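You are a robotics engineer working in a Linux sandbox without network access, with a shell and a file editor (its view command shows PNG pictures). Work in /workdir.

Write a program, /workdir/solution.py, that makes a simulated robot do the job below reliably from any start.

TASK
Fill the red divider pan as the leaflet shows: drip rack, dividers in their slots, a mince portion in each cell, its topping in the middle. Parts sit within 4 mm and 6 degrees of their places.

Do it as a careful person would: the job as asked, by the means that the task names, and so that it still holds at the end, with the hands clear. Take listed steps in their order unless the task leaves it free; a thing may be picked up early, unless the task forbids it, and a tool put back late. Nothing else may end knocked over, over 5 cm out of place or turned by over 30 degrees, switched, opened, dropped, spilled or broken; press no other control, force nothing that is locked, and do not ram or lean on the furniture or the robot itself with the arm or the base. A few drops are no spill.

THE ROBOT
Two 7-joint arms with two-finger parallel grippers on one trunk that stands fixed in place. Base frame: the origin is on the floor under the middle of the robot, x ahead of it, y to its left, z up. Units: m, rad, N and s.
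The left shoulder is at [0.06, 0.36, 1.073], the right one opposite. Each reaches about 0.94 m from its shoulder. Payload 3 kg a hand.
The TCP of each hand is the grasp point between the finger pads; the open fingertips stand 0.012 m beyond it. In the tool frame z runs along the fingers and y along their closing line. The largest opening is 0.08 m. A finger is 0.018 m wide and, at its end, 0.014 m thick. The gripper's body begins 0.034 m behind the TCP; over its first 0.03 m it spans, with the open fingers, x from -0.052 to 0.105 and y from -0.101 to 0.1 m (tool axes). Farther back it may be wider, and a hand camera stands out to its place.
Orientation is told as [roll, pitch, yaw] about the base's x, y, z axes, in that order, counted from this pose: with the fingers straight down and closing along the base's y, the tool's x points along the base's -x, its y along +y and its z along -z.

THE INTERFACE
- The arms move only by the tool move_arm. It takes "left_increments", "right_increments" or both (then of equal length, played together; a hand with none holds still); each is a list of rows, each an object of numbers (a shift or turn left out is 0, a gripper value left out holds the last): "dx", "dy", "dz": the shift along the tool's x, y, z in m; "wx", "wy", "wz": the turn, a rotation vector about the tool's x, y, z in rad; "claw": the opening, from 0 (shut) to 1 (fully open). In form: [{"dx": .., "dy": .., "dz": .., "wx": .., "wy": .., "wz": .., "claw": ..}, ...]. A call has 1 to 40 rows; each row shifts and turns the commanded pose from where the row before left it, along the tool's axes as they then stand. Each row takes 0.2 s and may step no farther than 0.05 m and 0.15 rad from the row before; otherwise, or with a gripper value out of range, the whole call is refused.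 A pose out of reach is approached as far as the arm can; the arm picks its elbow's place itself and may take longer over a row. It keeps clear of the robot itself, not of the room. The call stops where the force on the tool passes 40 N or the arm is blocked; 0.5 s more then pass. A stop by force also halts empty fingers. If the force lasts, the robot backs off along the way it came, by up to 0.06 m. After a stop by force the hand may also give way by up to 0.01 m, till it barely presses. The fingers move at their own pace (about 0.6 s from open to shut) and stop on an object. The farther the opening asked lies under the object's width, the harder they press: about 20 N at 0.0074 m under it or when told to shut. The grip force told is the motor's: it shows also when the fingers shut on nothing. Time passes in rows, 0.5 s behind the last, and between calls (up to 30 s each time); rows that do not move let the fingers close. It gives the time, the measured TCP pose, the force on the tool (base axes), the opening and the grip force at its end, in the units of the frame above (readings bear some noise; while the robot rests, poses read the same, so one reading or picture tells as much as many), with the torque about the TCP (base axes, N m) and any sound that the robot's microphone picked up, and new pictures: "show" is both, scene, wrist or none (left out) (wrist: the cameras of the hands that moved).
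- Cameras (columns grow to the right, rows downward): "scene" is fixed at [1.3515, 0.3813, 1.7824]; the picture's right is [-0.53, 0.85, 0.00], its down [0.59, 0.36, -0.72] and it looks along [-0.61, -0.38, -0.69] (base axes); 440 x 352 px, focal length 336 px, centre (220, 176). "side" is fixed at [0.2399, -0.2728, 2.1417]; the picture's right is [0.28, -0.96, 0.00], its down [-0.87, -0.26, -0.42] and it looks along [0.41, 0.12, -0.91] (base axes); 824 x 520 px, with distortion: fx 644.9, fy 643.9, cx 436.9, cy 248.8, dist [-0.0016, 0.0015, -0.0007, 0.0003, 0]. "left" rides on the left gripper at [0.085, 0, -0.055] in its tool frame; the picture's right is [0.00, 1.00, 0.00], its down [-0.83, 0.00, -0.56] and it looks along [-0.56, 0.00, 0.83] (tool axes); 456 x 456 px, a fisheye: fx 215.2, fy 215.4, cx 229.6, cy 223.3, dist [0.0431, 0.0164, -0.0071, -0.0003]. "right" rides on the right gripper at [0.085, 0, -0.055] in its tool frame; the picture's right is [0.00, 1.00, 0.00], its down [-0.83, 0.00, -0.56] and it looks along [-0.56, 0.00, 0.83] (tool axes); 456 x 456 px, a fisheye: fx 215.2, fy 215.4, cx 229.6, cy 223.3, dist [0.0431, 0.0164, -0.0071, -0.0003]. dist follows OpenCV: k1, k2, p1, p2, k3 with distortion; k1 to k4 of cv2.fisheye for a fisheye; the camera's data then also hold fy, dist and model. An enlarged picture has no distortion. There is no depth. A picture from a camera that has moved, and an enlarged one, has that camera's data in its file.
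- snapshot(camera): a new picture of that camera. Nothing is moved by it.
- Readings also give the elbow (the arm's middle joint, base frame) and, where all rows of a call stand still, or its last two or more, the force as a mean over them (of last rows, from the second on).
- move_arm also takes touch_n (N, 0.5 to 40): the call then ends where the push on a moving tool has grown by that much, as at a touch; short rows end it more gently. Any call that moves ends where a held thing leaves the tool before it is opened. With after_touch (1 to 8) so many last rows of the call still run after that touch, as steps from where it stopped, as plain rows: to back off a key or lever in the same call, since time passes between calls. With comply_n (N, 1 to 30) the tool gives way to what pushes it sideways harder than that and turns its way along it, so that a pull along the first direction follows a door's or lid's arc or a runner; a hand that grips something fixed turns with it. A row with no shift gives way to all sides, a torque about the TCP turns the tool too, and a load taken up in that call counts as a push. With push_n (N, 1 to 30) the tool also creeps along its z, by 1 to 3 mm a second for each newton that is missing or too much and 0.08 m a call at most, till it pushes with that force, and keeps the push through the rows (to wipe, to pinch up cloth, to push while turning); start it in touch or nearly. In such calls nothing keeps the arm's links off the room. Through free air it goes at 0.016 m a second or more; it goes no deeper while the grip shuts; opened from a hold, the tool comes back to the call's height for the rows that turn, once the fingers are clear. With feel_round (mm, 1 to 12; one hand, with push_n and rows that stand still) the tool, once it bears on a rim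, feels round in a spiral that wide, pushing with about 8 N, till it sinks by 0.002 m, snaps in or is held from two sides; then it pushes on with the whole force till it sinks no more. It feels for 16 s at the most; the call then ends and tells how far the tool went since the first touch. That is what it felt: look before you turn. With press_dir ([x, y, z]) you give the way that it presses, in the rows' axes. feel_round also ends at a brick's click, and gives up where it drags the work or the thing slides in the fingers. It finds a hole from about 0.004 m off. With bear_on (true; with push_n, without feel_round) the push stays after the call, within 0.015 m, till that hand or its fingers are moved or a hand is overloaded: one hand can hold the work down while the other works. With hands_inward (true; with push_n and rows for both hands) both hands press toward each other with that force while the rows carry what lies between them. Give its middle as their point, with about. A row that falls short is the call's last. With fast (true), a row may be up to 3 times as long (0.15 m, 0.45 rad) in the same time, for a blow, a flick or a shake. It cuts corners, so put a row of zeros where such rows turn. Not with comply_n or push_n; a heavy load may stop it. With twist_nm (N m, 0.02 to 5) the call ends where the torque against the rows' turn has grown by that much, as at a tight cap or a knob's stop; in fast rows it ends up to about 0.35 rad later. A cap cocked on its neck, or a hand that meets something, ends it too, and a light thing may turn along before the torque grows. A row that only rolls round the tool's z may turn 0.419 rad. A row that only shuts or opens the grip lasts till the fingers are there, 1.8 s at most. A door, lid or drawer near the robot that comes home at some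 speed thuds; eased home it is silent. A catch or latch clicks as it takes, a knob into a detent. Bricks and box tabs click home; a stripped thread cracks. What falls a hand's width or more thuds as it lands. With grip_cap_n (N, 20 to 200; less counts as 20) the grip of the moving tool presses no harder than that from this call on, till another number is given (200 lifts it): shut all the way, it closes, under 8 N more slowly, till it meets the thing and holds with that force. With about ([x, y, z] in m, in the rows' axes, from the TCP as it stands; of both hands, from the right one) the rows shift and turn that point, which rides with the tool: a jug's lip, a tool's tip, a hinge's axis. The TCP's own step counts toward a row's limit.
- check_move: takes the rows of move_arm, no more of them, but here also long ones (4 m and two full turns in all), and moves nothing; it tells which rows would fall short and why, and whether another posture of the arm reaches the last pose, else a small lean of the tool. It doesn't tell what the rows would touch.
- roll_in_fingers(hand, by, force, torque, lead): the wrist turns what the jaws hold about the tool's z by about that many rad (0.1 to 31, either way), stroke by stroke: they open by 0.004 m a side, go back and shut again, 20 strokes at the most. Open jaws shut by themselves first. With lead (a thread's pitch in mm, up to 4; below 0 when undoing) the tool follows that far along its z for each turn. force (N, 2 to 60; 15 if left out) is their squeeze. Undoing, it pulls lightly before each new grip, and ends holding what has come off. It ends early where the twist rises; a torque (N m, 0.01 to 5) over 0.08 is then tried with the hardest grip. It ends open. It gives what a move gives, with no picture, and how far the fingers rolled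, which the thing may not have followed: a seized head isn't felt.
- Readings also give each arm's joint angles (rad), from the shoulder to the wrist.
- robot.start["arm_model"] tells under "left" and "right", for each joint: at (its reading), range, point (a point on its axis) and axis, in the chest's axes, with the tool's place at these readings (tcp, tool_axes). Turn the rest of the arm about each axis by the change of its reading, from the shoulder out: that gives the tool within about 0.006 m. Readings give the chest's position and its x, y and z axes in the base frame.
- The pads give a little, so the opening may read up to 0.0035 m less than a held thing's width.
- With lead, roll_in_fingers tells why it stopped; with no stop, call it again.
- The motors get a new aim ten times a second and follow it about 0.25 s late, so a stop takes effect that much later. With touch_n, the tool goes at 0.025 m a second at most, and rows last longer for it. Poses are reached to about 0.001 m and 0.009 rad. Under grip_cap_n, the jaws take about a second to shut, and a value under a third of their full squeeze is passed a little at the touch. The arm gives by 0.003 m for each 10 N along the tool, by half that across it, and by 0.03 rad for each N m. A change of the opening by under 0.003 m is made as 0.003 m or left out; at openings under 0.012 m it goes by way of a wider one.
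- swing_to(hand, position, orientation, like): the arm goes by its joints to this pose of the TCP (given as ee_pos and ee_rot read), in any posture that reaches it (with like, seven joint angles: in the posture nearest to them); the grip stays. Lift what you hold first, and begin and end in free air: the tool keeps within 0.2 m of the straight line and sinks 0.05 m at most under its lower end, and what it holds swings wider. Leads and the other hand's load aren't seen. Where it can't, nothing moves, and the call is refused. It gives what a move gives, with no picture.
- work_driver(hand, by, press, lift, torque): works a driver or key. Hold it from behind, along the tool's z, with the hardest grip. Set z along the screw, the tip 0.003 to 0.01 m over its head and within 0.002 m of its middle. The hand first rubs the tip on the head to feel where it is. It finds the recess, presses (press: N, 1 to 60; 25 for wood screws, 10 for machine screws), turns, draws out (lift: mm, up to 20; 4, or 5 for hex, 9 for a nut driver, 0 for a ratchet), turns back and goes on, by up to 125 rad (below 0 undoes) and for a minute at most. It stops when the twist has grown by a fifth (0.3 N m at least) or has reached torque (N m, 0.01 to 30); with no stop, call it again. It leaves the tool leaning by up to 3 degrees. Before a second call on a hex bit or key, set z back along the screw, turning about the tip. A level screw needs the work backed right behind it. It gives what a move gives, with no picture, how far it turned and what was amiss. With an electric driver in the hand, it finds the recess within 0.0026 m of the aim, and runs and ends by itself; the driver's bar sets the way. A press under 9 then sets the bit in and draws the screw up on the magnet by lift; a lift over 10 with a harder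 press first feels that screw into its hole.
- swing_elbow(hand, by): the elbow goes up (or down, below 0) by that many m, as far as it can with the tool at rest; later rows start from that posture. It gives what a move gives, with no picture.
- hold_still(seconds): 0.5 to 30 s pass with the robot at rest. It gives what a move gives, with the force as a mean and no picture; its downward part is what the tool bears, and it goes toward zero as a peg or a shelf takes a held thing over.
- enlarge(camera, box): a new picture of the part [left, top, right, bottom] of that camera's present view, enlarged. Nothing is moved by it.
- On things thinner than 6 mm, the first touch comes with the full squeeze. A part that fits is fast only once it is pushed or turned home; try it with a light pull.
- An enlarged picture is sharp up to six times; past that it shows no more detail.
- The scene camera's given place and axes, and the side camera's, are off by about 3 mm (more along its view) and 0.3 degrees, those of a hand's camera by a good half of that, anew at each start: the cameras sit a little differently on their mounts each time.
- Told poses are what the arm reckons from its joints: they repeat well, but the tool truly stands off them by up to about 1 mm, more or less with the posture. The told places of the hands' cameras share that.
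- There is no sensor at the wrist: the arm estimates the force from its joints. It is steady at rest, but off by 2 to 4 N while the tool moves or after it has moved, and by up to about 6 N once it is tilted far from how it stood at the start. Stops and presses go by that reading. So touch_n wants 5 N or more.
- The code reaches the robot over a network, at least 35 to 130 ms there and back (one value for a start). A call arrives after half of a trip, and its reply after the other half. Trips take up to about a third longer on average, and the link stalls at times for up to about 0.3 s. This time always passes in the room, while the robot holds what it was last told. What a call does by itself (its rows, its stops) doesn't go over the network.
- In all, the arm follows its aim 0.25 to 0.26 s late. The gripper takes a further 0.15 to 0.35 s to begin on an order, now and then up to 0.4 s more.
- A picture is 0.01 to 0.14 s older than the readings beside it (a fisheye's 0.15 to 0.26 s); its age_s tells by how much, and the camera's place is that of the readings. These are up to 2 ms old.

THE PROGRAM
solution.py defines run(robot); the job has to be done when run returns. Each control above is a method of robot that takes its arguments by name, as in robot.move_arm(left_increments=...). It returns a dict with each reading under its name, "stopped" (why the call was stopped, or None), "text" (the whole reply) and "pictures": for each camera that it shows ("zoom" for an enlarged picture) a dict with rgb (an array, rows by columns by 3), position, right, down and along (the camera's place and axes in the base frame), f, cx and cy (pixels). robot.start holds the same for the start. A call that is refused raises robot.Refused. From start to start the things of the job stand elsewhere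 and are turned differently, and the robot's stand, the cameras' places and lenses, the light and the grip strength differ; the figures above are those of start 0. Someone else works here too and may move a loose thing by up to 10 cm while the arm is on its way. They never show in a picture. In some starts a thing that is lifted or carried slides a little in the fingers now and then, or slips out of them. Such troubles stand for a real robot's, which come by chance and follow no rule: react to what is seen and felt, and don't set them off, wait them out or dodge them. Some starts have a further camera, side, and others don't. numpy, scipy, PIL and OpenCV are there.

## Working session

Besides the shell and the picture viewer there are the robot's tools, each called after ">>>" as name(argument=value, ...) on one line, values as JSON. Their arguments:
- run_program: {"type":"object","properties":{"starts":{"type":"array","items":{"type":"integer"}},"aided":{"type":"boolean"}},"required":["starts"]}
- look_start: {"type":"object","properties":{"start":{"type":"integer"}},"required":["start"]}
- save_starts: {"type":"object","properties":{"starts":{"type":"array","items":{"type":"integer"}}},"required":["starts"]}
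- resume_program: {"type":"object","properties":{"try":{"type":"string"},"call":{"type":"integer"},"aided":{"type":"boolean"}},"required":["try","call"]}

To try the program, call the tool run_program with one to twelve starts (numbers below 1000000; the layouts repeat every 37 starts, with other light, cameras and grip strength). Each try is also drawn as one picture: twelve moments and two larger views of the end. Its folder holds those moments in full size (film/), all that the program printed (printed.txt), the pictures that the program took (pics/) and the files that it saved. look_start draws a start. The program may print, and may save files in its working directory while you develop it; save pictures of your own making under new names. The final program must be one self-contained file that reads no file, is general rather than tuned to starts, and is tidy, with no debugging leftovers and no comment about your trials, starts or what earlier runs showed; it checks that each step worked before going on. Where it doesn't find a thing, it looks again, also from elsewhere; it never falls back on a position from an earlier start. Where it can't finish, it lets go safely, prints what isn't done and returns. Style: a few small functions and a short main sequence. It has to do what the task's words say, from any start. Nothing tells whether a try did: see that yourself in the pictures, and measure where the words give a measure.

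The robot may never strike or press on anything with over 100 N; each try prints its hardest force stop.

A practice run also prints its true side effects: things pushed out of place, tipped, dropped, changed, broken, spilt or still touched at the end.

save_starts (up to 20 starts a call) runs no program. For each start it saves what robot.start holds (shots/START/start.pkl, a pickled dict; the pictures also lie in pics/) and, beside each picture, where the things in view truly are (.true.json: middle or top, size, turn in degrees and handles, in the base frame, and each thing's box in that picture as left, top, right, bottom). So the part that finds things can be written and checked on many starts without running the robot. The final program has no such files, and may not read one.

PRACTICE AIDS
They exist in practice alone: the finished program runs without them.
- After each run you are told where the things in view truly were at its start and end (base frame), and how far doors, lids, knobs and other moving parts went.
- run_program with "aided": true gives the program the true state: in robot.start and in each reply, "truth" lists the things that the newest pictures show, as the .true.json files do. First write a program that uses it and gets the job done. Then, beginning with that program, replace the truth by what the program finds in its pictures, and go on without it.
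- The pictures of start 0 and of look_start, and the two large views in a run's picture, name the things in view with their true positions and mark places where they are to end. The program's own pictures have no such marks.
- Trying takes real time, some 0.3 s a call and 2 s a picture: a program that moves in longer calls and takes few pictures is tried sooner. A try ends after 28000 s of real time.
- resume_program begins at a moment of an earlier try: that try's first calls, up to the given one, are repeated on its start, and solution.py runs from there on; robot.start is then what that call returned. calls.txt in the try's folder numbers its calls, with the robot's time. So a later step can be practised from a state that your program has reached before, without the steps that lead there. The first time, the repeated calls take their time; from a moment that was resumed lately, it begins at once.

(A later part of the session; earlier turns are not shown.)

```bash
cd /workdir; cat src/a_geom.py src/b_arm.py
```

```text
"""Fill the divider pan as the leaflet shows: rack, dividers, mince, toppings.

Poses are 4x4 matrices in the base frame. A thing's frame lies in the middle of its underside, with y along the
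line on which the fingers close. A hand's frame lies in the TCP, with z up the fingers and y along their closing line.
"""
from collections import namedtuple
from contextlib import suppress
from copy import copy
from functools import lru_cache
from itertools import cycle, product

import cv2
import numpy as np
from numpy.linalg import inv, norm
from scipy.spatial import ConvexHull
from scipy.spatial.transform import Rotation

MM = 0.001
COUNTER, BOARD = 0.910, 0.922
BOARD_HALF = np.array([0.11, 0.42])
HOLDERS = [(-0.042, 0.22), (-0.085, 0.29), (-0.042, 0.355)]  # the dividers' stands on the board
SLOTS = [0.0545, 0.0, -0.0545]  # along the pan
CELLS = [0.0825, 0.0275, -0.0275, -0.0825]  # their middles along the pan
TOPPINGS = ["onion", "green pepper", "egg", "orange pepper"]  # from left to right on the leaflet
FOOD = ["mince", *TOPPINGS]
FALLEN = "fallen divider"


# ---------------------------------------------------------------- poses and shapes

def frame(x=0.0, y=0.0, z=0.0, roll=0.0, pitch=0.0, yaw=0.0):
    """The pose that is turned by yaw, then tipped by the level rotation vector (roll, pitch)."""
    pose = np.eye(4)
    tip, turn = (cv2.Rodrigues(np.array(vector, float))[0] for vector in ((roll, pitch, 0), (0, 0, yaw)))
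    pose[:3, :3] = tip @ turn
    pose[:3, 3] = x, y, z
    return pose


def unframe(pose):
    """The six numbers that frame() makes this pose of."""
    up, turn = pose[:3, 2], pose[:3, :3]
    tip = np.array([-up[1], up[0]]) / np.sinc(np.arccos(np.clip(up[2], -0.999, 1)) / np.pi)
    return np.r_[pose[:3, 3], tip, np.arctan2(turn[1, 0] - turn[0, 1], turn[0, 0] + turn[1, 1])]


def raised(pose, height):
    return frame(z=height) @ pose


def at_least(pose, height):
    """The pose, raised if it lies less than that height above the board."""
    return raised(pose, max(BOARD + height - pose[2, 3], 0))


def apply(pose, points):
    return points @ np.swapaxes(pose[..., :3, :3], -1, -2) + pose[..., None, :3, 3]


def apart(pose, other):
    return norm(pose[:3, 3] - other[:3, 3])


def wrapped(angle, period=2 * np.pi):
    return (angle + period / 2) % period - period / 2


def box(xs, ys, zs):
    """The corners of a box whose limits are given in mm."""
    return np.array(list(product(xs, ys, zs)), float) * MM


def rounded(half_x, half_y, corner, levels):
    """An upright body with rounded corners; levels holds its (height, inset) pairs, all in mm."""
    angle = (np.arange(32) + 0.5) * np.pi / 16
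    ring = np.c_[np.cos(angle), np.sin(angle)]
    core = np.sign(ring) * (half_x - corner, half_y - corner)
    return np.vstack([np.c_[core + ring * (corner - inset), np.full(32, z)] for z, inset in levels]) * MM


def mirrored(*parts):
    return [part * (side, side, 1) for part in parts for side in (1, -1)]


SLICE = [rounded(19.7, 19.7, 19.7, [(0, 0), (10.5, 0)])]
SHAPES = {  # convex parts
    "pan": mirrored(box((53, 56), (-116, 116), (0, 61)), box((-56, 56), (113, 116), (0, 61)),
                    box((-40, 40), (116, 132), (58, 61))),
    "rack": [box((-46.5, 46.5), (-110, 110), (7, 9))] + mirrored(box((-20.5, 20.5), (104, 112), (64, 84))),
    "divider": [np.vstack([box((-50, 50), (-1, 1), (0,)), box((-52, 52), (-1, 1), (49,))])],
    FALLEN: [rounded(52, 24.5, 4, [(0, 0), (2, 0)])],
    "mince": [rounded(45, 23.5, 11, [(0, 3), (1, 1), (3.5, 0), (34, 0), (38, 1.2), (40.6, 3.7), (41.8, 8)])],
    **{name: SLICE for name in TOPPINGS},
}
Grip = namedtuple("Grip", "width tips offsets force")  # tips: the fingertips' height; force: the least that holds it
GRIPS = {"rack": Grip(0.008, 0.065, (0.108, -0.108), None), "divider": Grip(0.002, 0.035, (0,), None),
         FALLEN: Grip(0.049, 0.0005, (0,), None), "mince": Grip(0.047, 0.024, (0,), 3.3),
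         **{name: Grip(0.040, 0.002, (0,), 1.5) for name in TOPPINGS}}
CAMERA = frame(-0.085, 0, 0.055)  # on the hand


def hand_parts(gap):
    """The hand's convex parts: fingers, body, wrist, the box beside it and the camera."""
    y = gap / 2 / MM
    finger = np.vstack([box((-9, 9), (y, y + 14.5), (-12.5,)), box((-10, 10), (y, y + 26), (21,))])
    return mirrored(finger, box((-11, 11), (y + 10, y + 26), (21, 33))) + [
        box((-20, 20), (-104, 104), (32, 105)), box((-45, 45), (-45, 45), (108, 200)),
        box((28, 54), (-13, 13), (44, 80)), box((-108, -72), (-13, 13), (44, 82))]


class Thing:
    def __init__(self, kind, pose):
        self.kind, self.pose = kind, pose

    def parts(self):
        return [apply(self.pose, part) for part in SHAPES[self.kind]]

    def middle(self):
        return apply(self.pose, np.vstack(SHAPES[self.kind])).mean(0)

    def holds(self, point):
        """Whether the point lies within this thing's bounds."""
        local, corners = apply(inv(self.pose), point[None])[0], np.vstack(SHAPES[self.kind])
        return ((corners.min(0) - 0.005 < local) & (local < corners.max(0) + 0.005)).all()


# ---------------------------------------------------------------- the arms

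class Arm:
    REACH = 0.715  # from the shoulder to the wrist
    TWIST = 2.6  # the last joint's travel to either side

    def __init__(self, robot, name, side):
        self.robot, self.name, self.side = robot, name, side
        self.shoulder = np.array([0.06, 0.36 * side, 1.073])
        self.home = frame(0.36, 0.48 * side, 1.2)
        self.reading, self.mount_errors = robot.start, []

    @property
    def pose(self):
        pose = frame(*self.reading[self.name + "_ee_pos"])
        pose[:3, :3] = Rotation.from_euler("xyz", self.reading[self.name + "_ee_rot"]).as_matrix()
        return pose

    @property
    def gap(self):
        return self.reading[self.name + "_finger_gap"]

    @property
    def squeeze(self):
        return self.reading[self.name + "_grasp_force"]

    def span(self, poses):
        """How far the wrist has to be from the shoulder for these poses of the hand."""
        up = poses[..., :3, 2]
        way = poses[..., :3, 3] + 0.207 * up - self.shoulder
        along = (way * up).sum(-1)
        return np.hypot(along, norm(way - along[..., None] * up, axis=-1) - 0.088)

    def twist(self, poses):
        """How far the last joint stands from the middle of its travel."""
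        way = poses[..., :3, 3] + 0.207 * poses[..., :3, 2] - self.shoulder
        yaw = np.arctan2(poses[..., 1, 0] - poses[..., 0, 1], poses[..., 0, 0] + poses[..., 1, 1])
        return wrapped(yaw - np.arctan2(way[..., 1], way[..., 0]) + self.side * np.pi / 4)

    def trespasses(self, poses):
        """Whether the hand in these poses comes too near to the other one at its home."""
        body = poses[..., :2, 3] + 0.1 * poses[..., :2, 2]
        return norm(body - self.home[:2, 3] * (1, -1), axis=-1) < 0.3

    def within_reach(self, pose):
        """The pose, drawn toward the shoulder as far as need be."""
        pose = pose.copy()
        while self.span(pose) > self.REACH:
            way = pose[:2, 3] - self.shoulder[:2]
            pose[:2, 3] -= way / norm(way) * MM
        return pose

    def path(self, goals, step):
        """Short steps from here through the goals that turn the hand the way its last joint allows."""
        poses = [self.pose]
        for goal in map(self.within_reach, goals):
            first, last = unframe(poses[-1]), unframe(goal)
            turn = self.twist(goal) - self.twist(poses[-1])
            way = np.r_[last[:5] - first[:5], turn + wrapped(last[5] - first[5] - turn)]
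            count = int(max(norm(way[:3]), norm(way[3:]) * 0.3) / step) + 1
            poses += [self.within_reach(frame(*(first + way * (index + 1) / count))) for index in range(count)]
        return np.array(poses)

    def send(self, rows, **options):
        """Play rows; False if the arm was stopped or fell short on the way."""
        for first in range(0, len(rows), 40):
            self.reading = self.robot.move_arm(**{self.name + "_increments": rows[first:first + 40]}, **options)
            if self.reading["stopped"] or self.name + " hand out of reach" in self.reading["text"]:
                return False
        return True

    def move(self, *goals, gap=None, step=0.035, **options):
        """Go through the poses in turn; False if the arm was stopped on the way."""
        poses, rows = self.path(goals, step), []
        for change in inv(poses[:-1]) @ poses[1:]:
            numbers = np.r_[change[:3, 3], Rotation.from_matrix(change[:3, :3]).as_rotvec()] * (-1, 1, -1, -1, 1, -1)
            rows.append(dict(zip(("dx", "dy", "dz", "wx", "wy", "wz"), numbers.tolist())))
        if gap is not None:
            rows[0]["claw"] = gap / 0.08
        return self.send(rows, **options)

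    def hop(self, pose, height, **options):
        """Go up to that height, across and down to the pose; anew if the shoulder has wound up on the way."""
        for _ in range(2):
            near = apart(pose, self.pose) < 0.03 and abs(self.twist(pose) - self.twist(self.pose)) < 0.3
            arrived = self.move(*(at_least(end, height) for end in (self.pose, pose) if not near), pose, **options)
            joints, high = self.reading[self.name + "_joint angles"], at_least(self.pose, 0.22)
            if abs(joints[0]) < 1.6:
                break
            self.move(high)
            with suppress(self.robot.Refused):
                self.reading = self.robot.swing_to(
                    hand=self.name, position=high[:3, 3].tolist(), like=[0, 0, 0, joints[3], 0, *joints[5:]],
                    orientation=Rotation.from_matrix(high[:3, :3]).as_euler("xyz").tolist())
        return arrived

    def settle(self, goal, touch):
        """Feel the way to the pose; False if something stays in the way."""
        for _ in range(4):
            before = self.pose
            if self.move(goal, touch_n=touch) or apart(self.pose, goal) < 0.0025:
                return True
            if apart(self.pose, before) < 0.0015:
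                break
        return False

    def draw(self, motion):
        """Press down lightly from here, and keep pressing while the hand makes the motion."""
        self.send([{}] * 3)
        press = dict(push_n=max(self.reading[self.name + "_wrist_force"][2] + 4, 1),
                     press_dir=(self.pose[2, :3] * (1, -1, 1)).tolist())
        self.send([{}] * 10, **press)
        self.move(motion @ self.pose, step=0.0017, **press)
        self.move(raised(self.pose, 0.03))

    def fingers(self, gap, **options):
        self.send([{"claw": float(np.clip(gap / 0.08, 0, 1))}], **options)

    def pinch(self, kind):
        """Shut the fingers on steel, or on food just far enough to bear it."""
        width, force = GRIPS[kind].width, GRIPS[kind].force
        if force is None:
            return self.fingers(0, grip_cap_n=200)
        asked = width - 0.0012 - force / 3300
        for _ in range(5):
            self.fingers(asked, grip_cap_n=20)
            self.reading = self.robot.hold_still(seconds=0.8)
            if self.squeeze > force or self.gap < width - 0.006:
                return
            asked -= min(force + 1.3 - self.squeeze, 4.5) / 3000
            self.fingers(self.gap + 0.005)

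    def let_go(self, gap):
        self.fingers(gap)
        self.move(raised(self.pose, 0.012), touch_n=8)
        self.move(raised(self.pose, 0.04))

    def take_from(self, other, grip):
        """Take over a divider from the other hand; the one that ends empty draws back. False if that is this one."""
        if self.move(grip @ frame(z=0.06), gap=0.024) and self.settle(grip, 8):
            self.pinch("divider")
        empty = other if self.has("divider") and self.gap < 0.005 else self
        empty.fingers(empty.gap + 0.02)
        empty.move(empty.pose @ frame(z=0.06))
        return empty is other

    def has(self, kind):
        return self.squeeze > 0.5 and self.gap > 0.5 * GRIPS[kind].width

    def view(self):
        """The last picture, with the camera's place set right by where the open fingers show."""
        view = View(self.reading["pictures"][self.name], self.pose, self.gap)
        if self.gap > 0.0797 and len(self.mount_errors) < 7:
            self.mount_errors.append(mount_error(view))
        view.eye -= self.pose[:3, :3] @ np.median(self.mount_errors or [np.zeros(3)], 0)
        return view

    def magnify(self, points):
        """The part of the last picture that shows these points, enlarged."""
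        pixels = self.view().project(points)
        part = np.clip([*pixels.min(0) - 15, *pixels.max(0) + 15], 0, len(self.view().rgb)).astype(int).tolist()
        return View(self.robot.enlarge(camera=self.name, box=part)["pictures"]["zoom"], self.pose, self.gap)

    def look(self):
        self.send([{}] * 5, show="wrist")
        return self.view()
```

```bash
cd /workdir; cat src/d_plan.py; cat dev/resume_entry.py; cat dev/spy.py; cat dev/summ.py
```

```text
# ---------------------------------------------------------------- planning grips

NO_WAY = 100  # the cost of a pose that is out of reach or blocked


def surface(parts):
    """Points all over the undersides and flanks of these parts."""
    points = []
    for part in parts:
        low, high = part[part[:, 2] == part[:, 2].min()], part[part[:, 2] == part[:, 2].max()]
        for share in (0, 0.15, 0.4, 0.7, 1):
            level = low + share * (high - low) if len(part) == 8 else part * (1, 1, share)
            xs, ys = (np.linspace(a, b, int((b - a) / 0.006) + 2) for a, b in zip(level.min(0)[:2], level.max(0)[:2]))
            flank = share > 0 and np.ptp(xs) > 0.023
            points += product(xs[[0, -1]] if flank else xs, ys, level[:1, 2])
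    return np.array(points)


@lru_cache
def hand_points(gap):
    return surface(hand_parts(gap))


class Relief:
    """How high things stand on and around the board, on a grid of 1 mm."""
    CORNER, SIZE = np.array([0.3, -0.6]), (900, 1500)

    def __init__(self, board, things):
        self.board = board
        heights = np.full(self.SIZE, COUNTER, np.float32)
        parts = [apply(board, box((-110, 110), (-420, 420), (0,)))]
        parts += [apply(board @ frame(x, y), box((-8, 8), (-58, 58), (12,))) for x, y in HOLDERS]
        parts += [part for thing in things for part in thing.parts()]
        for part in sorted(parts, key=lambda part: part[:, 2].max()):
            outline = cv2.convexHull(np.column_stack(self.cells(part)[::-1]).astype(np.int32))
            cv2.fillConvexPoly(heights, outline, part[:, 2].max())
        self.grown = np.stack([cv2.dilate(heights, cv2.getStructuringElement(cv2.MORPH_ELLIPSE, (2 * mm + 1,) * 2))
                               for mm in (0, 3, 7)])

    def cells(self, points):
        cells = np.clip(np.rint((points[..., :2] - self.CORNER) / MM), 0, np.subtract(self.SIZE, 1)).astype(int)
        return cells[..., 0], cells[..., 1]

    def overlap(self, points):
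        """How far the points would have to rise to be clear of things by 0, by 3 and by 7 mm all round."""
        rows, columns = self.cells(points)
        return np.maximum((self.grown[:, rows, columns] - points[..., 2]).max(-1), 0)

    def risk(self, points):
        """How deep the points reach behind and beside the board, where other kitchen things stand."""
        local = apply(inv(self.board), points[..., ::5, :])
        outside = np.maximum(local[..., 0] - BOARD_HALF[0], abs(local[..., 1]) - BOARD_HALF[1])
        return np.maximum(np.minimum(2 * (outside - 0.03), 0.2) - local[..., 2], 0).max(-1)


def leanings(tips, offsets=(0,)):
    """Poses of the hand with its fingertips this high, leaning more or less about the closing line."""
    return np.array([frame(0, y, tips + 0.0125 * np.cos(lean) + 0.009 * abs(np.sin(lean)), pitch=lean)
                     for y in offsets for lean in np.radians([0, 10, -10, 20, -20, 30, -30, 40, -40, 50, -50])])


def holds(kind):
    """The ways to hold a thing, as poses of the hand in its frame."""
    return leanings(GRIPS[kind].tips, GRIPS[kind].offsets)[:1 if kind == FALLEN else None]


UPENDED = holds("divider")[1]  # the hold in which a fallen divider ends
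BY_END = frame(0.042, 0, 0.0245, pitch=np.pi / 2, yaw=np.pi)  # the other hand's hold on it meanwhile


def turns(kind):
    """The turns under which a thing looks the same."""
    return np.array([frame(yaw=yaw) for yaw in np.radians(range(0, 360, 15 if kind in TOPPINGS else 180))])


def effort(arms, poses, rise):
    """For each arm, what it costs to come straight down by rise into these poses."""
    above = poses.copy()
    above[..., 2, 3] += rise
    lean, costs = np.arccos(np.clip(poses[..., 2, 2], -1, 1)), []
    flat_view = 40 * np.maximum(0.04 - poses[..., 2, :3] @ CAMERA[:3, 3], 0)
    for arm in arms:
        span, twist = np.maximum(arm.span(poses), arm.span(above)), abs(arm.twist(poses))
        beyond = (span > arm.REACH - 0.003) | (twist > arm.TWIST) | (lean > 0.9) | arm.trespasses(poses)
        costs.append(4 * lean ** 2 + 0.1 * twist ** 2 + 1900 * np.maximum(span - 0.675, 0) ** 2 + NO_WAY * beyond)
    return np.array(costs) + flat_view


def hindrance(poses, gap, relief):
    """What it costs that the hand in these poses comes near to things."""
    points = apply(poses, hand_points(gap))
    touching, close, near = relief.overlap(points)
    return NO_WAY * (touching > 0) + 1000 * touching + 2 * (close > 0) + (near > 0) + 30 * relief.risk(points)


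def ways_to_take(arms, kind, pose, relief):
    """For each arm, hold and turn the cost, and for each hold and turn the hand's pose and opening."""
    poses, gaps = pose @ turns(kind) @ holds(kind)[:, None], GRIPS[kind].width + np.array([0.016, 0.007])
    costs = np.array([hindrance(poses, gap, relief) + price for price, gap in enumerate(gaps)])
    propped = kind == FALLEN and pose[2, 2] < 1
    return effort(arms, poses, 0.035) + costs.min(0) + NO_WAY * propped, poses, gaps[costs.argmin(0)]


def ways_to_put(arms, kind, goal, relief, grips=None):
    """For each arm, hold and turn the cost, and the hand's poses, as low as it can go over the goal."""
    rolls = (0, 0.1, -0.1) if kind == "mince" else (0,)
    places = np.concatenate([goal @ frame(roll=roll) @ turns(kind) for roll in rolls])
    poses = places @ (holds(kind) if grips is None else grips)[:, None]
    points = apply(poses, hand_points(GRIPS[kind].width + 0.008)) - (0, 0, MM)
    _, drop, close = relief.overlap(points)
    poses[..., 2, 3] += drop
    cost = (200 if kind == "mince" else 500) * drop + (close > drop + MM) + 30 * relief.risk(points)
    cost += np.repeat(60 * np.abs(rolls), len(turns(kind)))
    return effort(arms, poses, np.maximum(BOARD + 0.068 - goal[2, 3] - drop, 0.01)) + cost, poses


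def onward(arms, kind, goal, relief):
    """For each arm and hold, what it costs to put a thing at the goal. A fallen divider has to be upended first."""
    if kind == FALLEN:
        return 30 + ways_to_put(arms, "divider", goal, relief, UPENDED[None])[0].min(2)
    return ways_to_put(arms, kind, goal, relief)[0].min(2)


def way_to_slide(arms, thing, motion, relief):
    """Arm and hand pose for pressing on a thing's top, a little behind its middle, and drawing it along; or None."""
    way = (motion @ thing.pose - thing.pose)[:3, 3] @ thing.pose[:3, :3]
    top = thing.pose @ frame(*np.clip(-0.15 * way[:2], -0.008, 0.008), SHAPES[thing.kind][0][:, 2].max())
    poses = frame(*top[:3, 3]) @ turns(TOPPINGS[0]) @ leanings(0)[:, None]
    costs = sum(effort(arms, ends, 0.01) + hindrance(ends, 0, relief) for ends in (poses, motion @ poses))
    best = np.unravel_index(costs.argmin(), costs.shape)
    return (arms[best[0]], poses[best[1:]]) if costs[best] < NO_WAY else None


def free(kind, places, relief, margin):
    """Whether such a thing would lie on the board at these places, and clear of others by that margin (0, 1 or 2)."""
    footprint = np.array(list(product(np.linspace(-1, 1, 13), np.linspace(-1, 1, 9), [1])))
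    points = apply(places, footprint * (*SHAPES[kind][0].max(0)[:2] - 0.002, MM))
    on_board = (abs(apply(inv(relief.board), points)[..., :2]) < BOARD_HALF).all((-1, -2))
    return on_board, relief.overlap(points)[margin] == 0


def stopovers(kind, relief):
    """Free places on the board, those first that lie nearest to both shoulders."""
    places = np.array([relief.board @ frame(x, y, yaw=yaw) for x, y, yaw in product(
        np.arange(-0.08, 0.09, 0.02), np.arange(-0.38, 0.39, 0.02), np.radians(range(0, 180, 30)))])
    places = places[np.logical_and(*free(kind, places, relief, 2))]
    return places[np.argsort(np.hypot(places[:, 0, 3] - 0.06, abs(places[:, 1, 3]) + 0.36))]


def route(arms, kind, pose, goal, relief):
    """The cost of getting a thing to its goal, and the stopover at which it had best be gripped anew, if any."""
    take, put = ways_to_take(arms, kind, pose, relief)[0].min(2), onward(arms, kind, goal, relief)
    routes, least = [((take + put).min(), None)], take.min() + put.min()
    for place in stopovers(kind, relief)[:200:5] if kind in FOOD and take.min() < NO_WAY else ():
        if min(cost for cost, _ in routes) < least + 8:
            break
        first = take + onward(arms, kind, place, relief)
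        second = ways_to_take(arms, kind, place, relief)[0].min(2) + put
        routes.append((first.min() + second.min() + 6, place))
    return min(routes, key=lambda option: option[0])


def best_shift(arms, thing, relief):
    """The slide after which a thing that can't be gripped lies best for a grip; never toward the counter's edge."""
    x, y, z, *_, yaw = unframe(thing.pose)
    lengths = (0.025, 0.045) if thing.kind in FOOD else (0.04, 0.065, 0.09, 0.115)
    options = []
    for angle, length in product(np.radians(range(0, 360, 30)), lengths):
        way = np.array([np.cos(angle), np.sin(angle)]) * length
        stages = ((0.3, max(z + 0.003, BOARD)), (0.6, max(z + 0.003, BOARD)), (1, BOARD))
        places = np.array([frame(*(x, y) + share * way, level, yaw=yaw) for share, level in stages])
        on_board, clear = free(thing.kind, places, relief, 0)
        if way[0] > -MM or x + 1.2 * way[0] > relief.board[0, 3] - BOARD_HALF[0] + 0.025:
            cost = ways_to_take(arms, thing.kind, places[-1], relief)[0].min() + 100 * way[0]
            options.append((cost + 40 * ~on_board[-1] + NO_WAY * (~clear).sum(), frame(*way * 1.2)))
    motions = (motion for _, motion in sorted(options, key=lambda option: option[0]))
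    return next((motion for motion in motions if way_to_slide(arms, thing, motion, relief)), np.eye(4))


def carriage(arm, kind, hold, end, relief, detours):
    """Poses that bring a held thing to above the end, low, and by the detour that crosses the fewest things."""
    load, ways = apply(inv(hold), surface(SHAPES[kind])), []
    for detour in detours:
        poses = arm.path([detour @ end, end], 0.025)
        poses[:, 2, 3] = COUNTER
        points = apply(poses, np.vstack([load, hand_points(round(arm.gap, 3))]))
        heights = COUNTER + np.maximum(relief.overlap(points)[2], relief.risk(points)) + 0.015
        heights[-1] = max(heights[-1], end[2, 3] + 0.008)
        poses[:, 2, 3] = np.maximum.reduce([np.pad(heights, 2, "edge")[k:k + len(heights)] for k in range(5)])
        below = relief.grown[0][relief.cells(points[:, :len(load)])]
        middles = apply(inv(relief.board), (poses @ inv(hold))[:, :3, 3])
        cost = 1 + 8 * (below > BOARD + 0.02).any(1) + 40 * (middles[:, 0] < -BOARD_HALF[0])
        ways.append((cost.sum() + 100 * (arm.span(detour @ end) > arm.REACH), poses))
    return min(ways, key=lambda way: way[0])[1]


ENTRIES = {  # the point (x, z) that a part is tipped about; then the tip, the shift and the height of each stage
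    "rack": ((0, 0.008), [(0.35, 0, 0.085), (0.35, 0, 0.024), (0, 0, 0.02)]),
    "divider": ((0.05, 0), [(0.26, -0.004, 0.064), (0.26, -0.004, 0.042), (0.085, 0.003, 0.042), (0, 0.003, 0.037)]),
}


def way_down(arm, kind, hold, aim, inward, relief):
    """The poses by which a held thing is lowered to the aim, the first of them still clear above it.

    Rack and dividers have little room, so they go in one side first. Mince comes down beside the rack's handle.
    """
    part, beside = aim @ inv(hold), inward @ aim
    if kind in ENTRIES:
        (x, z), stages = ENTRIES[kind]
        ways = np.array([[part @ frame(side * (x + shift), 0, z + height, pitch=side * tip) @ frame(-side * x, 0, -z)
                          for tip, shift, height in stages] for side in (1, -1)]) @ hold
        costs = effort([arm], ways, 0)[0] + hindrance(ways, GRIPS[kind].width, relief)
        return [*ways[costs.sum(1).argmin()], aim]
    clear = max(BOARD + 0.068 - part[2, 3], 0) if kind == "mince" else 0.002
    way = [raised(beside, clear), raised(aim, clear)] if apart(aim, beside) > MM else []
    return [raised(beside, arm.pose[2, 3] - beside[2, 3]), *way, aim]
SETS = {'old': [(0.26, -0.004, 0.064), (0.26, -0.004, 0.042), (0.085, 0.003, 0.042), (0, 0.003, 0.037)],
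        'high': [(0.26, -0.003, 0.064), (0.26, -0.003, 0.046), (0.085, 0.0015, 0.0445), (0, 0.0015, 0.037)],
        'edge': [(0.35, -0.003, 0.064), (0.35, -0.003, 0.045), (0.35, 0, 0.042), (0.2, 0.001, 0.036), (0, 0.001, 0.034)],
        'straight': [(0, 0, 0.058), (0, 0, 0.037)]}
def run(robot):
    cook = Cook(robot); cook.now = 'divider'; cook.board = frame(*BOARD_AT, BOARD); cook.stocked = HOLDERS[1:]
    cook.hunt = lambda views: None
    cook.survey()
    for step in STEPS[:2]: cook.inspect(step)
    step = STEPS[1]; arm = cook.arms[0]; hold = holds('divider')[0]; cook.placed.pop(step)
    def truth():
        T = things_of(arm.reading); pan = [t for t in T if NAMES.get(t['name']) == 'pan'][0]
        d = min([t for t in T if NAMES.get(t['name']) == 'divider'], key=lambda t: norm(np.subtract(t['centre'], pan['centre'])[:2]))
        return pan, d
    def seat():
        relief = cook.relief(); costs, poses = ways_to_put([arm], 'divider', cook.place(step), relief, hold[None])
        return poses[0, costs.argmin()], relief
    cases = [(ex, ey, ez) for ez in (0, -4) for ex, ey in ((3.5, 0), (-3.5, 0), (3, 1.8), (-3, 1.8), (0, 2.2))]
    for ex, ey, ez in cases:
        for name, stages in SETS.items():
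            ENTRIES['divider'] = ((0.05, 0), stages)
            aim, relief = seat()
            cook.travel(arm, raised(aim, .065), gap=.012); cook.check_pan(arm, Thing('divider', cook.place(step)), arm.look(), True)
            aim, relief = seat(); arm.move(raised(aim, .065))
            arm.move(raised(aim, ez * MM)); arm.pinch('divider'); arm.move(raised(aim, .065))
            arm.look(); pan0, d0 = truth()
            off = cook.pan.pose @ frame(ex * MM, ey * MM) @ inv(cook.pan.pose)
            way = way_down(arm, 'divider', hold, off @ aim, np.eye(4), relief)
            way = [raised(p, ez * MM * 0) for p in way]
            side = np.sign(((way[0] @ inv(hold))[:3, 2]) @ cook.pan.pose[:3, 0])
            n0 = len(open('notes.txt').readlines())
            ok = cook.lower(arm, 'divider', way); stops = sum('STOP' in l for l in open('notes.txt').readlines()[n0:])
            left = arm.pose[2, 3] - aim[2, 3]; arm.look(); pan1, d1 = truth()
            note('CASE', name, ex, ey, ez, 'side', side, 'ok', ok, 'stops', stops, 'left', left * 1000, 'pan', np.subtract(pan1['centre'], pan0['centre'])[:2] * 1000, 'tilt', d0['tilt'], d1['tilt'])
            if not ok:
                arm.move(raised(aim, .065)); arm.look(); pan1, d1 = truth()
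                ENTRIES['divider'] = ((0.05, 0), SETS['high'])
                for k in range(6):
                    cook.check_pan(arm, Thing('divider', arm.pose @ inv(hold)), arm.look(), True); aim, relief = seat()
                    pan1, d1 = truth(); best = None
                    sgn = np.sign(np.subtract(d1['centre'], arm.pose[:3, 3]) @ arm.pose[:3, 0] + 1e-9) * (1, -1)[k % 2]
                    h = frame(0, 0, .0445) @ frame(pitch=sgn * np.radians(d1['tilt'])) @ frame(0, 0, -.0445) @ hold
                    if cook.lower(arm, 'divider', way_down(arm, 'divider', h, aim @ inv(hold) @ h, np.eye(4), relief)): break
                    arm.move(raised(aim, .065))
            arm.let_go(.012)
    for arm in cook.arms: cook.park(arm)


import pickle, time
LOG = []; KITCHEN = []; LAST = {}
def note(*a):
    t = max(arm.reading['time_s'] for arm in KITCHEN[0].arms)
    print(f'{t:.0f}', *[np.round(x, 2).tolist() if isinstance(x, (np.ndarray, float, np.floating)) else x for x in a], file=open('notes.txt', 'a'))
def things_of(r):
    t = r.get('truth') or []
    return t['things'] if isinstance(t, dict) else t
def versus(thing):
    k = KITCHEN[0]; c = [t for T in LAST.values() for t in T if NAMES.get(t['name']) in alike(thing.kind)]
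    if not c: return ''
    mid = apply(thing.pose, np.array([[0, 0, HEIGHT.get(thing.kind, .002 if thing.kind == FALLEN else .011) / 2]]))[0]
    t = min(c, key=lambda t: norm(t['centre'] - mid)); x = unframe(thing.pose)
    yaw = 0 if thing.kind in TOPPINGS else np.degrees(wrapped(x[5] - unframe(true_pose(t, k.board))[5], np.pi))
    return f"err{((mid - t['centre']) / MM).round(1).tolist()} tilt {np.degrees(norm(x[3:5])):.0f}/{t['tilt']} yaw {yaw:.1f}"
def spy(cls, name):
    def deco(f):
        old = getattr(cls, name)
        setattr(cls, name, lambda self, *a, **k: f(old, self, *a, **k))
    return deco
@spy(Kitchen, '__init__')
def _(old, self, robot): old(self, robot); KITCHEN.append(self)
@spy(Arm, 'view')
def _(old, self):
    v = old(self); k = KITCHEN[0]; T = things_of(self.reading); f = __import__('sys')._getframe(2); chain = []
    while f and len(chain) < 12: chain.append(f.f_code.co_name); f = f.f_back
    label = next((c for c in chain if c in ('survey', 'inspect', 'approach', 'put', 'find_board', 'check_pan', 'fetch')), chain[0])
    if label != 'survey': LAST.clear()
    LAST[len(LOG) % 4] = T; p = v.lens; TRACE.clear()
    LOG.append(dict(label=label, kind=getattr(k, 'now', None), pic=dict(p, rgb=cv2.imencode('.png', p['rgb'])[1]), truth=T, arm=self.name, pose=self.pose, gap=self.gap,
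                    shift=self.pose[:3, :3].T @ (v.eye - p['position']), things=[(t.kind, t.pose) for t in k.others()], board=k.board, placed={tuple(s): t.pose for s, t in k.placed.items()}, t=self.reading['time_s']))
    pickle.dump(LOG[-1], open('log.pks', 'ab')); LOG[-1] = None
    return v
@spy(Arm, 'send')
def _(old, self, rows, **o):
    r = old(self, rows, **o)
    if not r: note('STOP', str(self.reading['stopped'] or [v for k, v in self.reading.items() if 'reach' in k]).split('hand):')[-1][:34 if self.reading['stopped'] else 150], self.pose[:3, 3] * 1000, self.gap * 1000, self.squeeze)
    if not r: print(self.reading['time_s'], rows[0], o, self.reading['stopped'], file=open('stops.txt', 'a'))
    if self.reading.get('sound'): note('SOUND', self.reading['sound'])
    return r
@spy(Arm, 'pinch')
def _(old, self, kind): old(self, kind); note('pinch', self.name, self.gap * 1000, self.squeeze, 'lean', np.degrees(unframe(self.pose)[3:]).round())
@spy(Kitchen, 'survey')
def _(old, self, *a):
    old(self, *a); note('SURVEY', len(LOG) - 1, 'missing', [s.kind for s in STEPS if self.missing(s.kind)])
    for t in self.others():
        v = versus(t)
        if t not in self.placed.values() and v and (norm(eval(v[3:v.index(']') + 1])) > 3.5 or abs(eval(v.split()[-3].replace('/', '-'))) > 5): note('  ', t.kind, v)
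@spy(Kitchen, 'measure')
def _(old, self, thing, views, *a):
    q = old(self, thing, views, *a)
    if not a: note('pre', len(LOG) - 1, thing.kind, q, versus(thing))
    return q
def lastq(): return round(TRACE[-1], 2) if TRACE and np.isscalar(TRACE[-1]) else None
@spy(Cook, 'measure_held')
def _(old, self, arm, thing, hold, view):
    h = old(self, arm, thing, hold, view); d = unframe(hold @ inv(h)); note('held', len(LOG) - 1, lastq(), (d[:3] / MM).round(1), np.degrees(d[3:]).round(), versus(thing)); return h
@spy(Cook, 'check_pan')
def _(old, self, *a, **k):
    b = self.pan.pose; r = old(self, *a, **k)
    note('pan' if r and apart(b, self.pan.pose) < .0025 else 'PAN', r, lastq(), (self.pan.pose - b)[:2, 3] / MM, versus(self.pan))
    return r
@spy(Kitchen, 'inspect')
def _(old, self, s):
    old(self, s); q = lastq()
    c = [t for T in LAST.values() for t in T]; tr = ''
    pan = [t for t in c if NAMES.get(t['name']) == 'pan']; mine = [t for t in c if NAMES.get(t['name']) == s.kind]
    if pan and mine:
        P = max(true_pose(pan[0], self.board) @ turns('mince'), key=lambda P: np.trace(P.T @ self.pan.pose)) @ frame(0, s.along, s.height + HEIGHT.get(s.kind, .011) / 2)
        t = min(mine, key=lambda t: norm(t['centre'] - P[:3, 3])); tr = f"true {(apply(inv(P), np.array([t['centre']]))[0] / MM).round(1).tolist()} {t['tilt']} {wrapped(t['yaw'] - pan[0]['yaw'], 90) * (s.kind not in TOPPINGS):.0f}"
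    note('PUT' if self.sits(s, .6) else 'BAD', len(LOG) - 1, s.kind, round(s.along * 1000), q, *([(self.offset(s)[:3] / MM).round(1), np.degrees(self.offset(s)[3:]).round()] if s in self.placed else ['unseen']), tr)
@spy(Cook, 'fill')
def _(old, self, step): self.now = step.kind; return old(self, step)
@spy(Cook, 'slide')
def _(old, self, thing, motion): note('SLIDE', thing.kind, (motion @ thing.pose - thing.pose)[:2, 3] / MM); old(self, thing, motion)
@spy(Cook, 'lower')
def _(old, self, arm, kind, way):
    r = old(self, arm, kind, way)
    if not r: note('BLOCKED', kind, (arm.pose - way[-1])[:3, 3] / MM)
    return r
@spy(Cook, 'put')
def _(old, self, arm, thing, hold, step, stopover=None):
    r = old(self, arm, thing, hold, step, stopover)
    if not r or stopover is not None: note('LOST' if not r else 'RELAY', thing.kind)
    return r
@spy(Arm, 'take_from')
def _(old, self, other, grip):
    r = old(self, other, grip); note('TAKE_FROM', r, self.name)
    return r
@spy(Arm, 'hop')
def _(old, self, *a, **k):
    t = self.reading['time_s']; r = old(self, *a, **k); j = self.reading[self.name + '_joint angles']
    if abs(j[0]) > 1.2 or not r: note('HOP', r, self.name, j)
    return r
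plain_top = top_side
def top_side(view, pose):
    r = plain_top(view, pose); note('TOP', r, (np.array(TRACE[-4:]) / MM).round(2), {k: v for k, v in view.lens.items() if k in ('f', 'fy', 'cx', 'cy', 'model', 'dist')}, view.rgb.shape)
    pickle.dump((view.lens, view.hand, view.gap, pose), open('zoom%d.pkl' % len(LOG), 'wb')); return r
plain_run = run
def run(robot):
    try: plain_run(robot)
    finally: note('cpu', time.process_time(), __import__('resource').getrusage(0).ru_maxrss // 1000)
@spy(Kitchen, 'hunt')
def _(old, self, views):
    n = len(self.loose); old(self, views); note('HUNT', len(LOG) - 1, lastq(), *[(t.kind, versus(t)) for t in self.loose[n:]])
@spy(Cook, 'nudge')
def _(old, self, step): note('NUDGE', step.kind, self.offset(step)[:2] / MM); old(self, step)
import glob,re,sys,numpy as np
for f in sorted(glob.glob(f'runs/{sys.argv[1]}_*/notes.txt'),key=lambda f:int(f.split('start')[1].split('/')[0])):
    last={}; ev={}
    for l in open(f):
        w=l.split()
        if w[1] in('PUT','BAD') and 'true' in l:
            m=re.search(r'true (\[.*?\]) (\S+) (\S+)',l); k=re.search(r'(?:PUT|BAD) \d+ (\D+ -?\d+)',l).group(1)
            last[k]=(np.hypot(*eval(m.group(1))[:2]),abs(eval(m.group(1))[2]),float(m.group(2)),abs(float(m.group(3))))
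        if w[1] in('LOST','BLOCKED','SLIDE','NUDGE','RELAY','HUNT','DROPPING'): k=w[1][:4]+':'+(w[2][:3] if w[1]!='HUNT' else ''); ev[k]=ev.get(k,0)+1
        if w[1] in('SURVEY','PAN','HOP','SOUND'): ev[w[1]]=ev.get(w[1],0)+1
    a=np.array(list(last.values()) or [[0]*4]); worst=max(last,key=lambda k:last[k][0]) if last else ''
    print(f[9:-10],len(last),a.max(0).round(1),worst,' '.join(f'{k}={v}' for k,v in ev.items()),open(f[:-9]+'printed.txt').read()[:200].replace('\n','|'))
```

```bash
cd /workdir; cat src/c_vision.py
```

```text
# ---------------------------------------------------------------- seeing

ANY = (-9, 9)
COLOURS = {  # limits of brightness, redness and blueness, each as a logarithm and counted from the board's
    "yellow": (ANY, (-0.15, 0.15), (-0.25, 0.22)),
    "red": (ANY, (0.62, 9), (0.05, 9)),
    "mince": ((-1.7, 0.3), (0.12, 0.72), (-0.1, 0.55)),
    "steel": (ANY, (-0.3, 0.2), (0.2, 0.8)),
    "green": (ANY, (-9, -0.12), (-9, 0.25)),
    "orange": (ANY, (0.12, 0.8), (-9, 0.03)),
    "white": ((-0.25, 9), (-0.2, 0.08), (0.2, 0.7)),
    "yolk": (ANY, (-0.05, 0.3), (-9, -0.22)),
}


def solids(parts):
    """The bounding planes of convex parts."""
    planes = [np.unique(ConvexHull(part).equations.round(6), axis=0) for part in parts]
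    return np.array([np.resize(own, (max(map(len, planes)), 4)) for own in planes], np.float32)


class Outline:
    """Convex parts of one colour."""

    def __init__(self, colour, *parts):
        self.colour, self.parts, self.solids, ends, sides = colour, parts, solids(parts), [], []
        for hull in map(ConvexHull, parts):
            for (face, corner), other in np.ndenumerate(hull.neighbors):
                if face < other and not np.allclose(*hull.equations[[face, other]]):
                    ends.append(hull.points[np.delete(hull.simplices[face], corner)])
                    sides.append(hull.equations[[face, other]])
        self.ends, self.sides = np.array(ends), np.array(sides)

    def contour(self, eye):
        """Points along the silhouette as seen from the eye, their outward normals and their weights."""
        facing = self.sides @ np.r_[eye, 1] > 0
        edges = np.flatnonzero(facing[:, 0] != facing[:, 1])
        lengths = norm(self.ends[edges, 1] - self.ends[edges, 0], axis=1) / 0.005
        counts = np.ceil(lengths).astype(int)
        shares = np.concatenate([(np.arange(count) + 0.5) / count for count in counts])[:, None]
        edges = edges.repeat(counts)
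        way = self.ends[edges, 1] - self.ends[edges, 0]
        points = self.ends[edges, 0] + shares * way
        normals = np.cross(way, points - eye)
        sines = norm(normals, axis=1) / norm(way, axis=1) / norm(points - eye, axis=1)
        normals *= (np.sign((normals * self.sides[edges, :, :3].sum(1)).sum(1)) / norm(normals, axis=1))[:, None]
        outer = ~crosses(self.solids, eye, points + normals * MM, 9)
        return points[outer], normals[outer], ((lengths / counts).repeat(counts) * sines)[outer]


def crosses(planes, eye, points, depth=1.0, margin=0.0):
    """Whether the sight lines to the points meet one of the solids within this share of their length."""
    slope = planes[..., :3] @ np.float32(points - eye).T + 1e-12
    share = np.float32(margin - planes @ np.r_[eye, 1])[..., None] / slope
    enter, leave = np.where(slope < 0, share, 0).max(1), np.where(slope > 0, share, depth).min(1)
    return (np.maximum(enter, 0) < np.minimum(leave, depth)).any(0)


HOLES = [box((x - 2.5, x + 2.5), (y - 2.5, y + 2.5), (8.9, 9))
         for x, y in product((np.arange(4) - 1.5) * 20, (np.arange(12) - 5.5) * 17.47)]
OUTLINES = {
    "board": [Outline("yellow", box((-110, 110), (-420, 420), (-12, 0)))],
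    "pan": [Outline("red", rounded(55.3, 115.6, 4, [(58.5, 0), (60.5, 0)]), box((-39.4, 39.4), (-131.5, 131.5), (58, 61))),
            Outline("dark", box((-54.3, 54.3), (-113.8, 113.8), (61.4, 61.5)))],
    "rack": [Outline("hole", *HOLES), Outline("steel", SHAPES["rack"][0])],
    "divider": [Outline(colour, box((-52, 52), (-1, 1), (48.8, 49))) for colour in ("bright", "steel")],
    FALLEN: [Outline("steel", *SHAPES[FALLEN])],
    "mince": [Outline("mince", *SHAPES["mince"])],
    "onion": [Outline("purple", *SLICE)],
    "green pepper": [Outline("green", *SLICE)],
    "egg": [Outline("yolk", rounded(11.5, 11.5, 11.5, [(10.4, 0), (10.5, 0)])), Outline("white", *SLICE)],
    "orange pepper": [Outline("orange", *SLICE)],
}
FROM_ASIDE = {**OUTLINES, "divider": [*OUTLINES["divider"], Outline("steel", *SHAPES["divider"])]}
SLOT_LINES = {y: Outline("steel", box((-50, 50), (y / MM - 1, y / MM + 1), (61.3, 61.5))) for y in SLOTS}
IN_PAN = {**OUTLINES, "divider": OUTLINES["divider"][:1],
          "mince": [Outline(colour, *SHAPES["mince"]) for colour in ("mince", "bright")],
          "onion": [Outline("bright", rounded(19.2, 19.2, 19.2, [(10.4, 0), (10.5, 0)]))]}
SOLIDS = {kind: solids(parts) for kind, parts in SHAPES.items()}
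FINGER = [box((-9, -8.9), (49.3, 54.4), (-10, 8)), box((-9, -8.9), (52.4, 67), (21.7, 40)),
          np.vstack([box((-9, -8.9), (48, 55.8), (5.3,)), box((-9, -8.9), (59, 67), (22,))])]
FINGERS = [Outline("bright", *FINGER, *(part * (1, -1, 1) for part in FINGER))]  # white faces of the open fingers


class View:
    """A picture from a hand's camera."""

    def __init__(self, picture, hand, gap):
        self.lens, self.hand, self.gap, self.eye = picture, hand, gap, np.array(picture["position"])
        self.axes = np.column_stack([picture[name] for name in ("right", "down", "along")])
        self.fingers = solids(hand_parts(gap)[:5])
        self.rgb = cv2.GaussianBlur(picture["rgb"].astype(np.float32), (0, 0), 0.6) + 8
        red, green, blue = cv2.split(np.log(self.rgb))
        tones = np.dstack([(red + green + blue) / 3, red - green, blue - green])
        board = tones[(abs(tones[..., 1:] - (0.15, -0.58)) < (0.13, 0.2)).all(-1)]
        self.tones = tones - np.float32(np.median(board, 0) if len(board) > 2000 else (4.4, 0.15, -0.57))
        self.scores = {}

    def score(self, colour):
        """From 0 to 1, how much each pixel has this colour."""
        if colour not in self.scores:
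            light = self.tones[..., 0].copy()
            if colour == "hole":
                disc = cv2.getStructuringElement(cv2.MORPH_ELLIPSE, (15, 15))
                self.scores[colour] = np.clip(cv2.morphologyEx(light, cv2.MORPH_BLACKHAT, disc) / 0.5, 0, 1)
            elif colour == "purple":
                self.scores[colour] = np.clip((self.tones[..., 2] - 0.3) / 0.35, 0, 1)
            elif colour in ("bright", "dark"):
                contrast = light - cv2.blur(light, (25, 25))
                self.scores[colour] = np.clip(0.5 + (contrast if colour == "bright" else -contrast), 0, 1)
            else:
                low, high = np.float32(COLOURS[colour]).T
                inside = np.minimum(self.tones - low, high - self.tones) / np.float32((0.5, 0.14, 0.14))
                self.scores[colour] = np.clip(inside.min(-1) + 0.5, 0, 1)
        return self.scores[colour]

    def project(self, points):
        local = (points - self.eye) @ self.axes
        across = norm(local[..., :2], axis=-1, keepdims=True) + 1e-12
        angle = np.arctan2(across, local[..., 2:])
        if self.lens.get("model") == "fisheye":
            radius = angle * np.polyval([*self.lens["dist"][::-1], 1], np.minimum(angle, 1.3) ** 2)
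        else:
            radius = np.tan(np.minimum(angle, 1.3))
        pixels = local[..., :2] / across * radius * (self.lens["f"], self.lens.get("fy", self.lens["f"]))
        return np.float32(pixels + (self.lens["cx"] - 0.5, self.lens["cy"] - 0.5))

    def sample(self, image, points):
        return cv2.remap(image, self.project(points), None, cv2.INTER_LINEAR, borderMode=cv2.BORDER_REPLICATE)

    def shows(self, points, things=()):
        """Whether the points lie in the picture, with neither the hand nor one of the things before them."""
        off_centre = self.project(points) - np.array(self.rgb.shape[1::-1]) / 2
        shown = (abs(off_centre).max(-1) < len(self.rgb) / 2 - 5) & (norm(off_centre, axis=-1) < 1.1 * self.lens["f"])
        for pose, planes in [(self.hand, self.fingers)] + [(thing.pose, SOLIDS[thing.kind]) for thing in things]:
            local = apply(inv(pose), np.vstack([self.eye, points[shown]]))
            shown[shown] = ~crosses(planes, local[0], local[1:], margin=MM)
        return shown

    def edges(self, colour, points, normals, reach):
        """Along each normal, where the likeliest edge of this colour lies, how clear it is, and the search's step."""
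        steps = np.maximum(norm(points - self.eye, axis=1) / self.lens["f"] * 0.7, reach / 5)
        ticks = np.arange(-14, 15)
        lines = points[:, None] + normals[:, None] * (steps[:, None] * ticks)[..., None]
        rgb, score = self.sample(self.rgb, lines), self.sample(self.score(colour), lines)
        change = norm(rgb[:, 4:-2] - rgb[:, 2:-4], axis=-1) / rgb.mean((1, 2))[:, None]
        fall = (score[:, :-6] + score[:, 1:-5] - score[:, 5:-1] - score[:, 6:]) / 2
        clarity = change / (change + 0.3) * (0.15 + fall.clip(0))
        peaks = (change[:, 1:-1] >= change[:, :-2]) & (change[:, 1:-1] > change[:, 2:])
        nearness = np.exp(-0.5 * (ticks[4:-4] / np.maximum(reach / steps, 2.0)[:, None]) ** 2)
        rated = clarity[:, 1:-1] * peaks * nearness
        best, rows = rated.argmax(1), np.arange(len(points))
        before, peak, after = (change[rows, best + k] for k in range(3))
        tick = ticks[4:-4][best] + np.clip(0.5 * (after - before) / (2 * peak - before - after + 1e-6), -0.5, 0.5)
        return tick * steps, rated[rows, best], steps


def fit(outlines, pose, views, slack, reach=0.008, things=(), twins=()):
    """The pose near the given one whose outlines lie on the pictures' edges, and how well they do, from 0 to 1.

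    Slack tells how far it may be off, along (mm) and about (degrees) its own axes. Things may hide it; those of them
    that are its twins also blot out the edges that they stand behind.
    """
    pivot = frame(*np.vstack(outlines[-1].parts).mean(0))
    prior = np.diag(1 / np.r_[np.multiply(slack[:3], MM), np.radians(slack[3:])] ** 2)
    first = pose = pose @ pivot
    for reach in np.geomspace(reach, max(reach / 5, MM), 7)[[0, 1, 2, 3, 4, 5, 6, 6, 6]]:
        normal, pull, found, total = prior.copy(), prior @ unframe(inv(pose) @ first), 0, 1e-9
        for view, outline in product(views, outlines):
            own = pose @ inv(pivot)
            eye = apply(inv(own), view.eye[None])[0]
            local, outward, weights = outline.contour(eye)
            beside = local + outward * 0.002
            shown = view.shows(apply(own, local), things)
            for thing in twins:
                there = apply(inv(thing.pose) @ own, np.vstack([eye, beside]))
                shown &= ~crosses(SOLIDS[thing.kind], there[0], there[1:], 9)
            if shown.any():
                local, outward, weights = local[shown], outward[shown], weights[shown]
                offsets, clarity, steps = view.edges(outline.colour, apply(own, local), outward @ own[:3, :3].T, reach)
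                levers = np.c_[outward, np.cross(local - pivot[:3, 3], outward)]
                weighted = levers.T * (weights * clarity / (steps ** 2 + (0.5 * MM) ** 2))
                normal, pull = normal + weighted @ levers, pull + weighted @ offsets
                found, total = found + weights @ np.minimum(clarity / 0.3, 1), total + weights.sum()
                TRACE.append((view, apply(own, local), outward @ own[:3, :3].T, offsets, clarity, local, weights))
        pose = pose @ frame(*np.linalg.solve(normal, pull))
    return pose @ inv(pivot), found / (total + 3)


def mount_error(view):
    """How far the camera's told place is off, in the hand's axes."""
    body = copy(view)
    body.fingers = view.fingers[4:]
    return (inv(view.hand) @ fit(FINGERS, view.hand, [body], (2, 2, 2, 0.01, 0.01, 0.01), 0.003)[0])[:3, 3]


def top_side(view, pose):
    """Toward which side of its y a fallen divider's top lies. Its corners are round, the lower ones cut off farther."""
    pose, _ = fit(OUTLINES[FALLEN], pose, [view], (3, 3, 2, 1, 1, 2), 0.003)
    points = np.array([(52, 19, 2), (46.5, 24.5, 2), (50.8, 23.3, 2)]) * MM
    normals, fullness = np.array([(1, 0, 0), (0, 1, 0), (0.707, 0.707, 0)]), 0
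    for corner in product((1, -1), (1, -1), (1,)):
        offsets, *_ = view.edges("steel", apply(pose, points * corner), normals * corner @ pose[:3, :3].T, 0.0012)
        fullness += corner[1] * offsets @ (-0.707, -0.707, 1)
        TRACE.append(corner[1] * offsets @ (-0.707, -0.707, 1))
    return 1 if fullness > 0 else -1


def stencil(outline, yaw, cell):
    """The outline from above, as weights on a grid: positive just inside it, negative just outside."""
    parts = [apply(frame(yaw=yaw), part)[:, 1::-1] / cell for part in outline.parts]
    half = np.ceil(abs(np.vstack(parts)).max(0)).astype(int) + 6
    inside = np.zeros(2 * half[::-1] + 1, np.uint8)
    for part in parts:
        cv2.fillConvexPoly(inside, cv2.convexHull(np.int32((part * 0.99 + half) * 16)), 1, shift=4)
    inner, outer = (cv2.distanceTransform(side, cv2.DIST_L2, 3) for side in (inside, 1 - inside))
    inner, outer = (np.float32((0 < depth) & (depth < 4.5)) for depth in (inner, outer))
    return inner / inner.sum() - outer / outer.sum()


def spot(kind, views, middle, half, level=BOARD):
    """Where such a thing seems to stand, within half of the middle: (likeness, pose) pairs, the likeliest first."""
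    cell = 0.005 if kind == "board" else 0.002
    xs, ys = (np.arange(mid - span, mid + span, cell) for mid, span in zip(middle, half))
    yaws = np.radians([0] if kind in TOPPINGS else range(-8, 9, 2) if kind == "board" else
                      range(-90, 90, 10 if kind == "mince" else 3))
    likeness = np.zeros((len(yaws), len(xs), len(ys)), np.float32)
    outlines = OUTLINES[kind][:1] if kind == "egg" else OUTLINES[kind]
    for outline in outlines:
        height = level + min(outline.parts[0][:, 2].max(), 0.03 if kind == "mince" else 1)
        grid = np.stack(np.broadcast_arrays(xs[:, None], ys, height), -1)
        coarse = grid[::5, ::5]
        weights = [cv2.resize(view.shows(coarse.reshape(-1, 3)).reshape(coarse.shape[:2])
                              * ((view.eye[2] - height) / norm(coarse - view.eye, axis=-1)) ** 12, grid.shape[1::-1])
                   for view in views]
        plan = sum(weight * view.sample(view.score(outline.colour), grid) for view, weight in zip(views, weights))
        plan = np.float32(plan / (sum(weights) + 1e-9))
        for layer, yaw in zip(likeness, yaws):
            layer += cv2.filter2D(plan, -1, stencil(outline, yaw, cell), borderType=cv2.BORDER_CONSTANT)
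    best = likeness.max(0) / len(outlines)
    peaks = np.argwhere((best == cv2.dilate(best, np.ones((13, 13)))) & (best > 0.08))
    found = [(best[i, j], frame(xs[i], ys[j], level, yaw=yaws[likeness[:, i, j].argmax()])) for i, j in peaks]
    return sorted(found, key=lambda pair: -pair[0])


def rests(kind, pose, board):
    """How a thing at about this place can lie: on the board, on the counter, or leaning from one to the other."""
    x, y, *_, yaw = unframe(inv(board) @ pose)
    side = np.argmax(abs(np.array([x, y])) - BOARD_HALF)
    out = np.sign([x, y]) * np.eye(2)[side]
    over = out @ (x, y) - BOARD_HALF[side]
    extent = (apply(frame(yaw=yaw), SHAPES[kind][0])[:, :2] @ out).max()
    tilt = np.arcsin((BOARD - COUNTER) / (np.clip(over, 0, extent) + extent))
    leaning = frame(x, y, -np.clip(over, 0, extent) * np.tan(tilt), -out[1] * tilt, out[0] * tilt, yaw)
    ways = [(over < 0.008, frame(x, y, yaw=yaw)), (-0.008 < over < extent + 0.008, leaning),
            (over > extent - 0.008, frame(x, y, COUNTER - BOARD, yaw=yaw))]
    return [board @ way for possible, way in ways if possible]


def levelled(pose):
    """The pose of a thin thing, laid flat on the board or the counter if it lies that low."""
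    x, y, z, *_, yaw = unframe(pose)
    return next((frame(x, y, level, yaw=yaw) for level in (BOARD, COUNTER) if abs(z - level) < 0.003), pose)
TRACE = []
```

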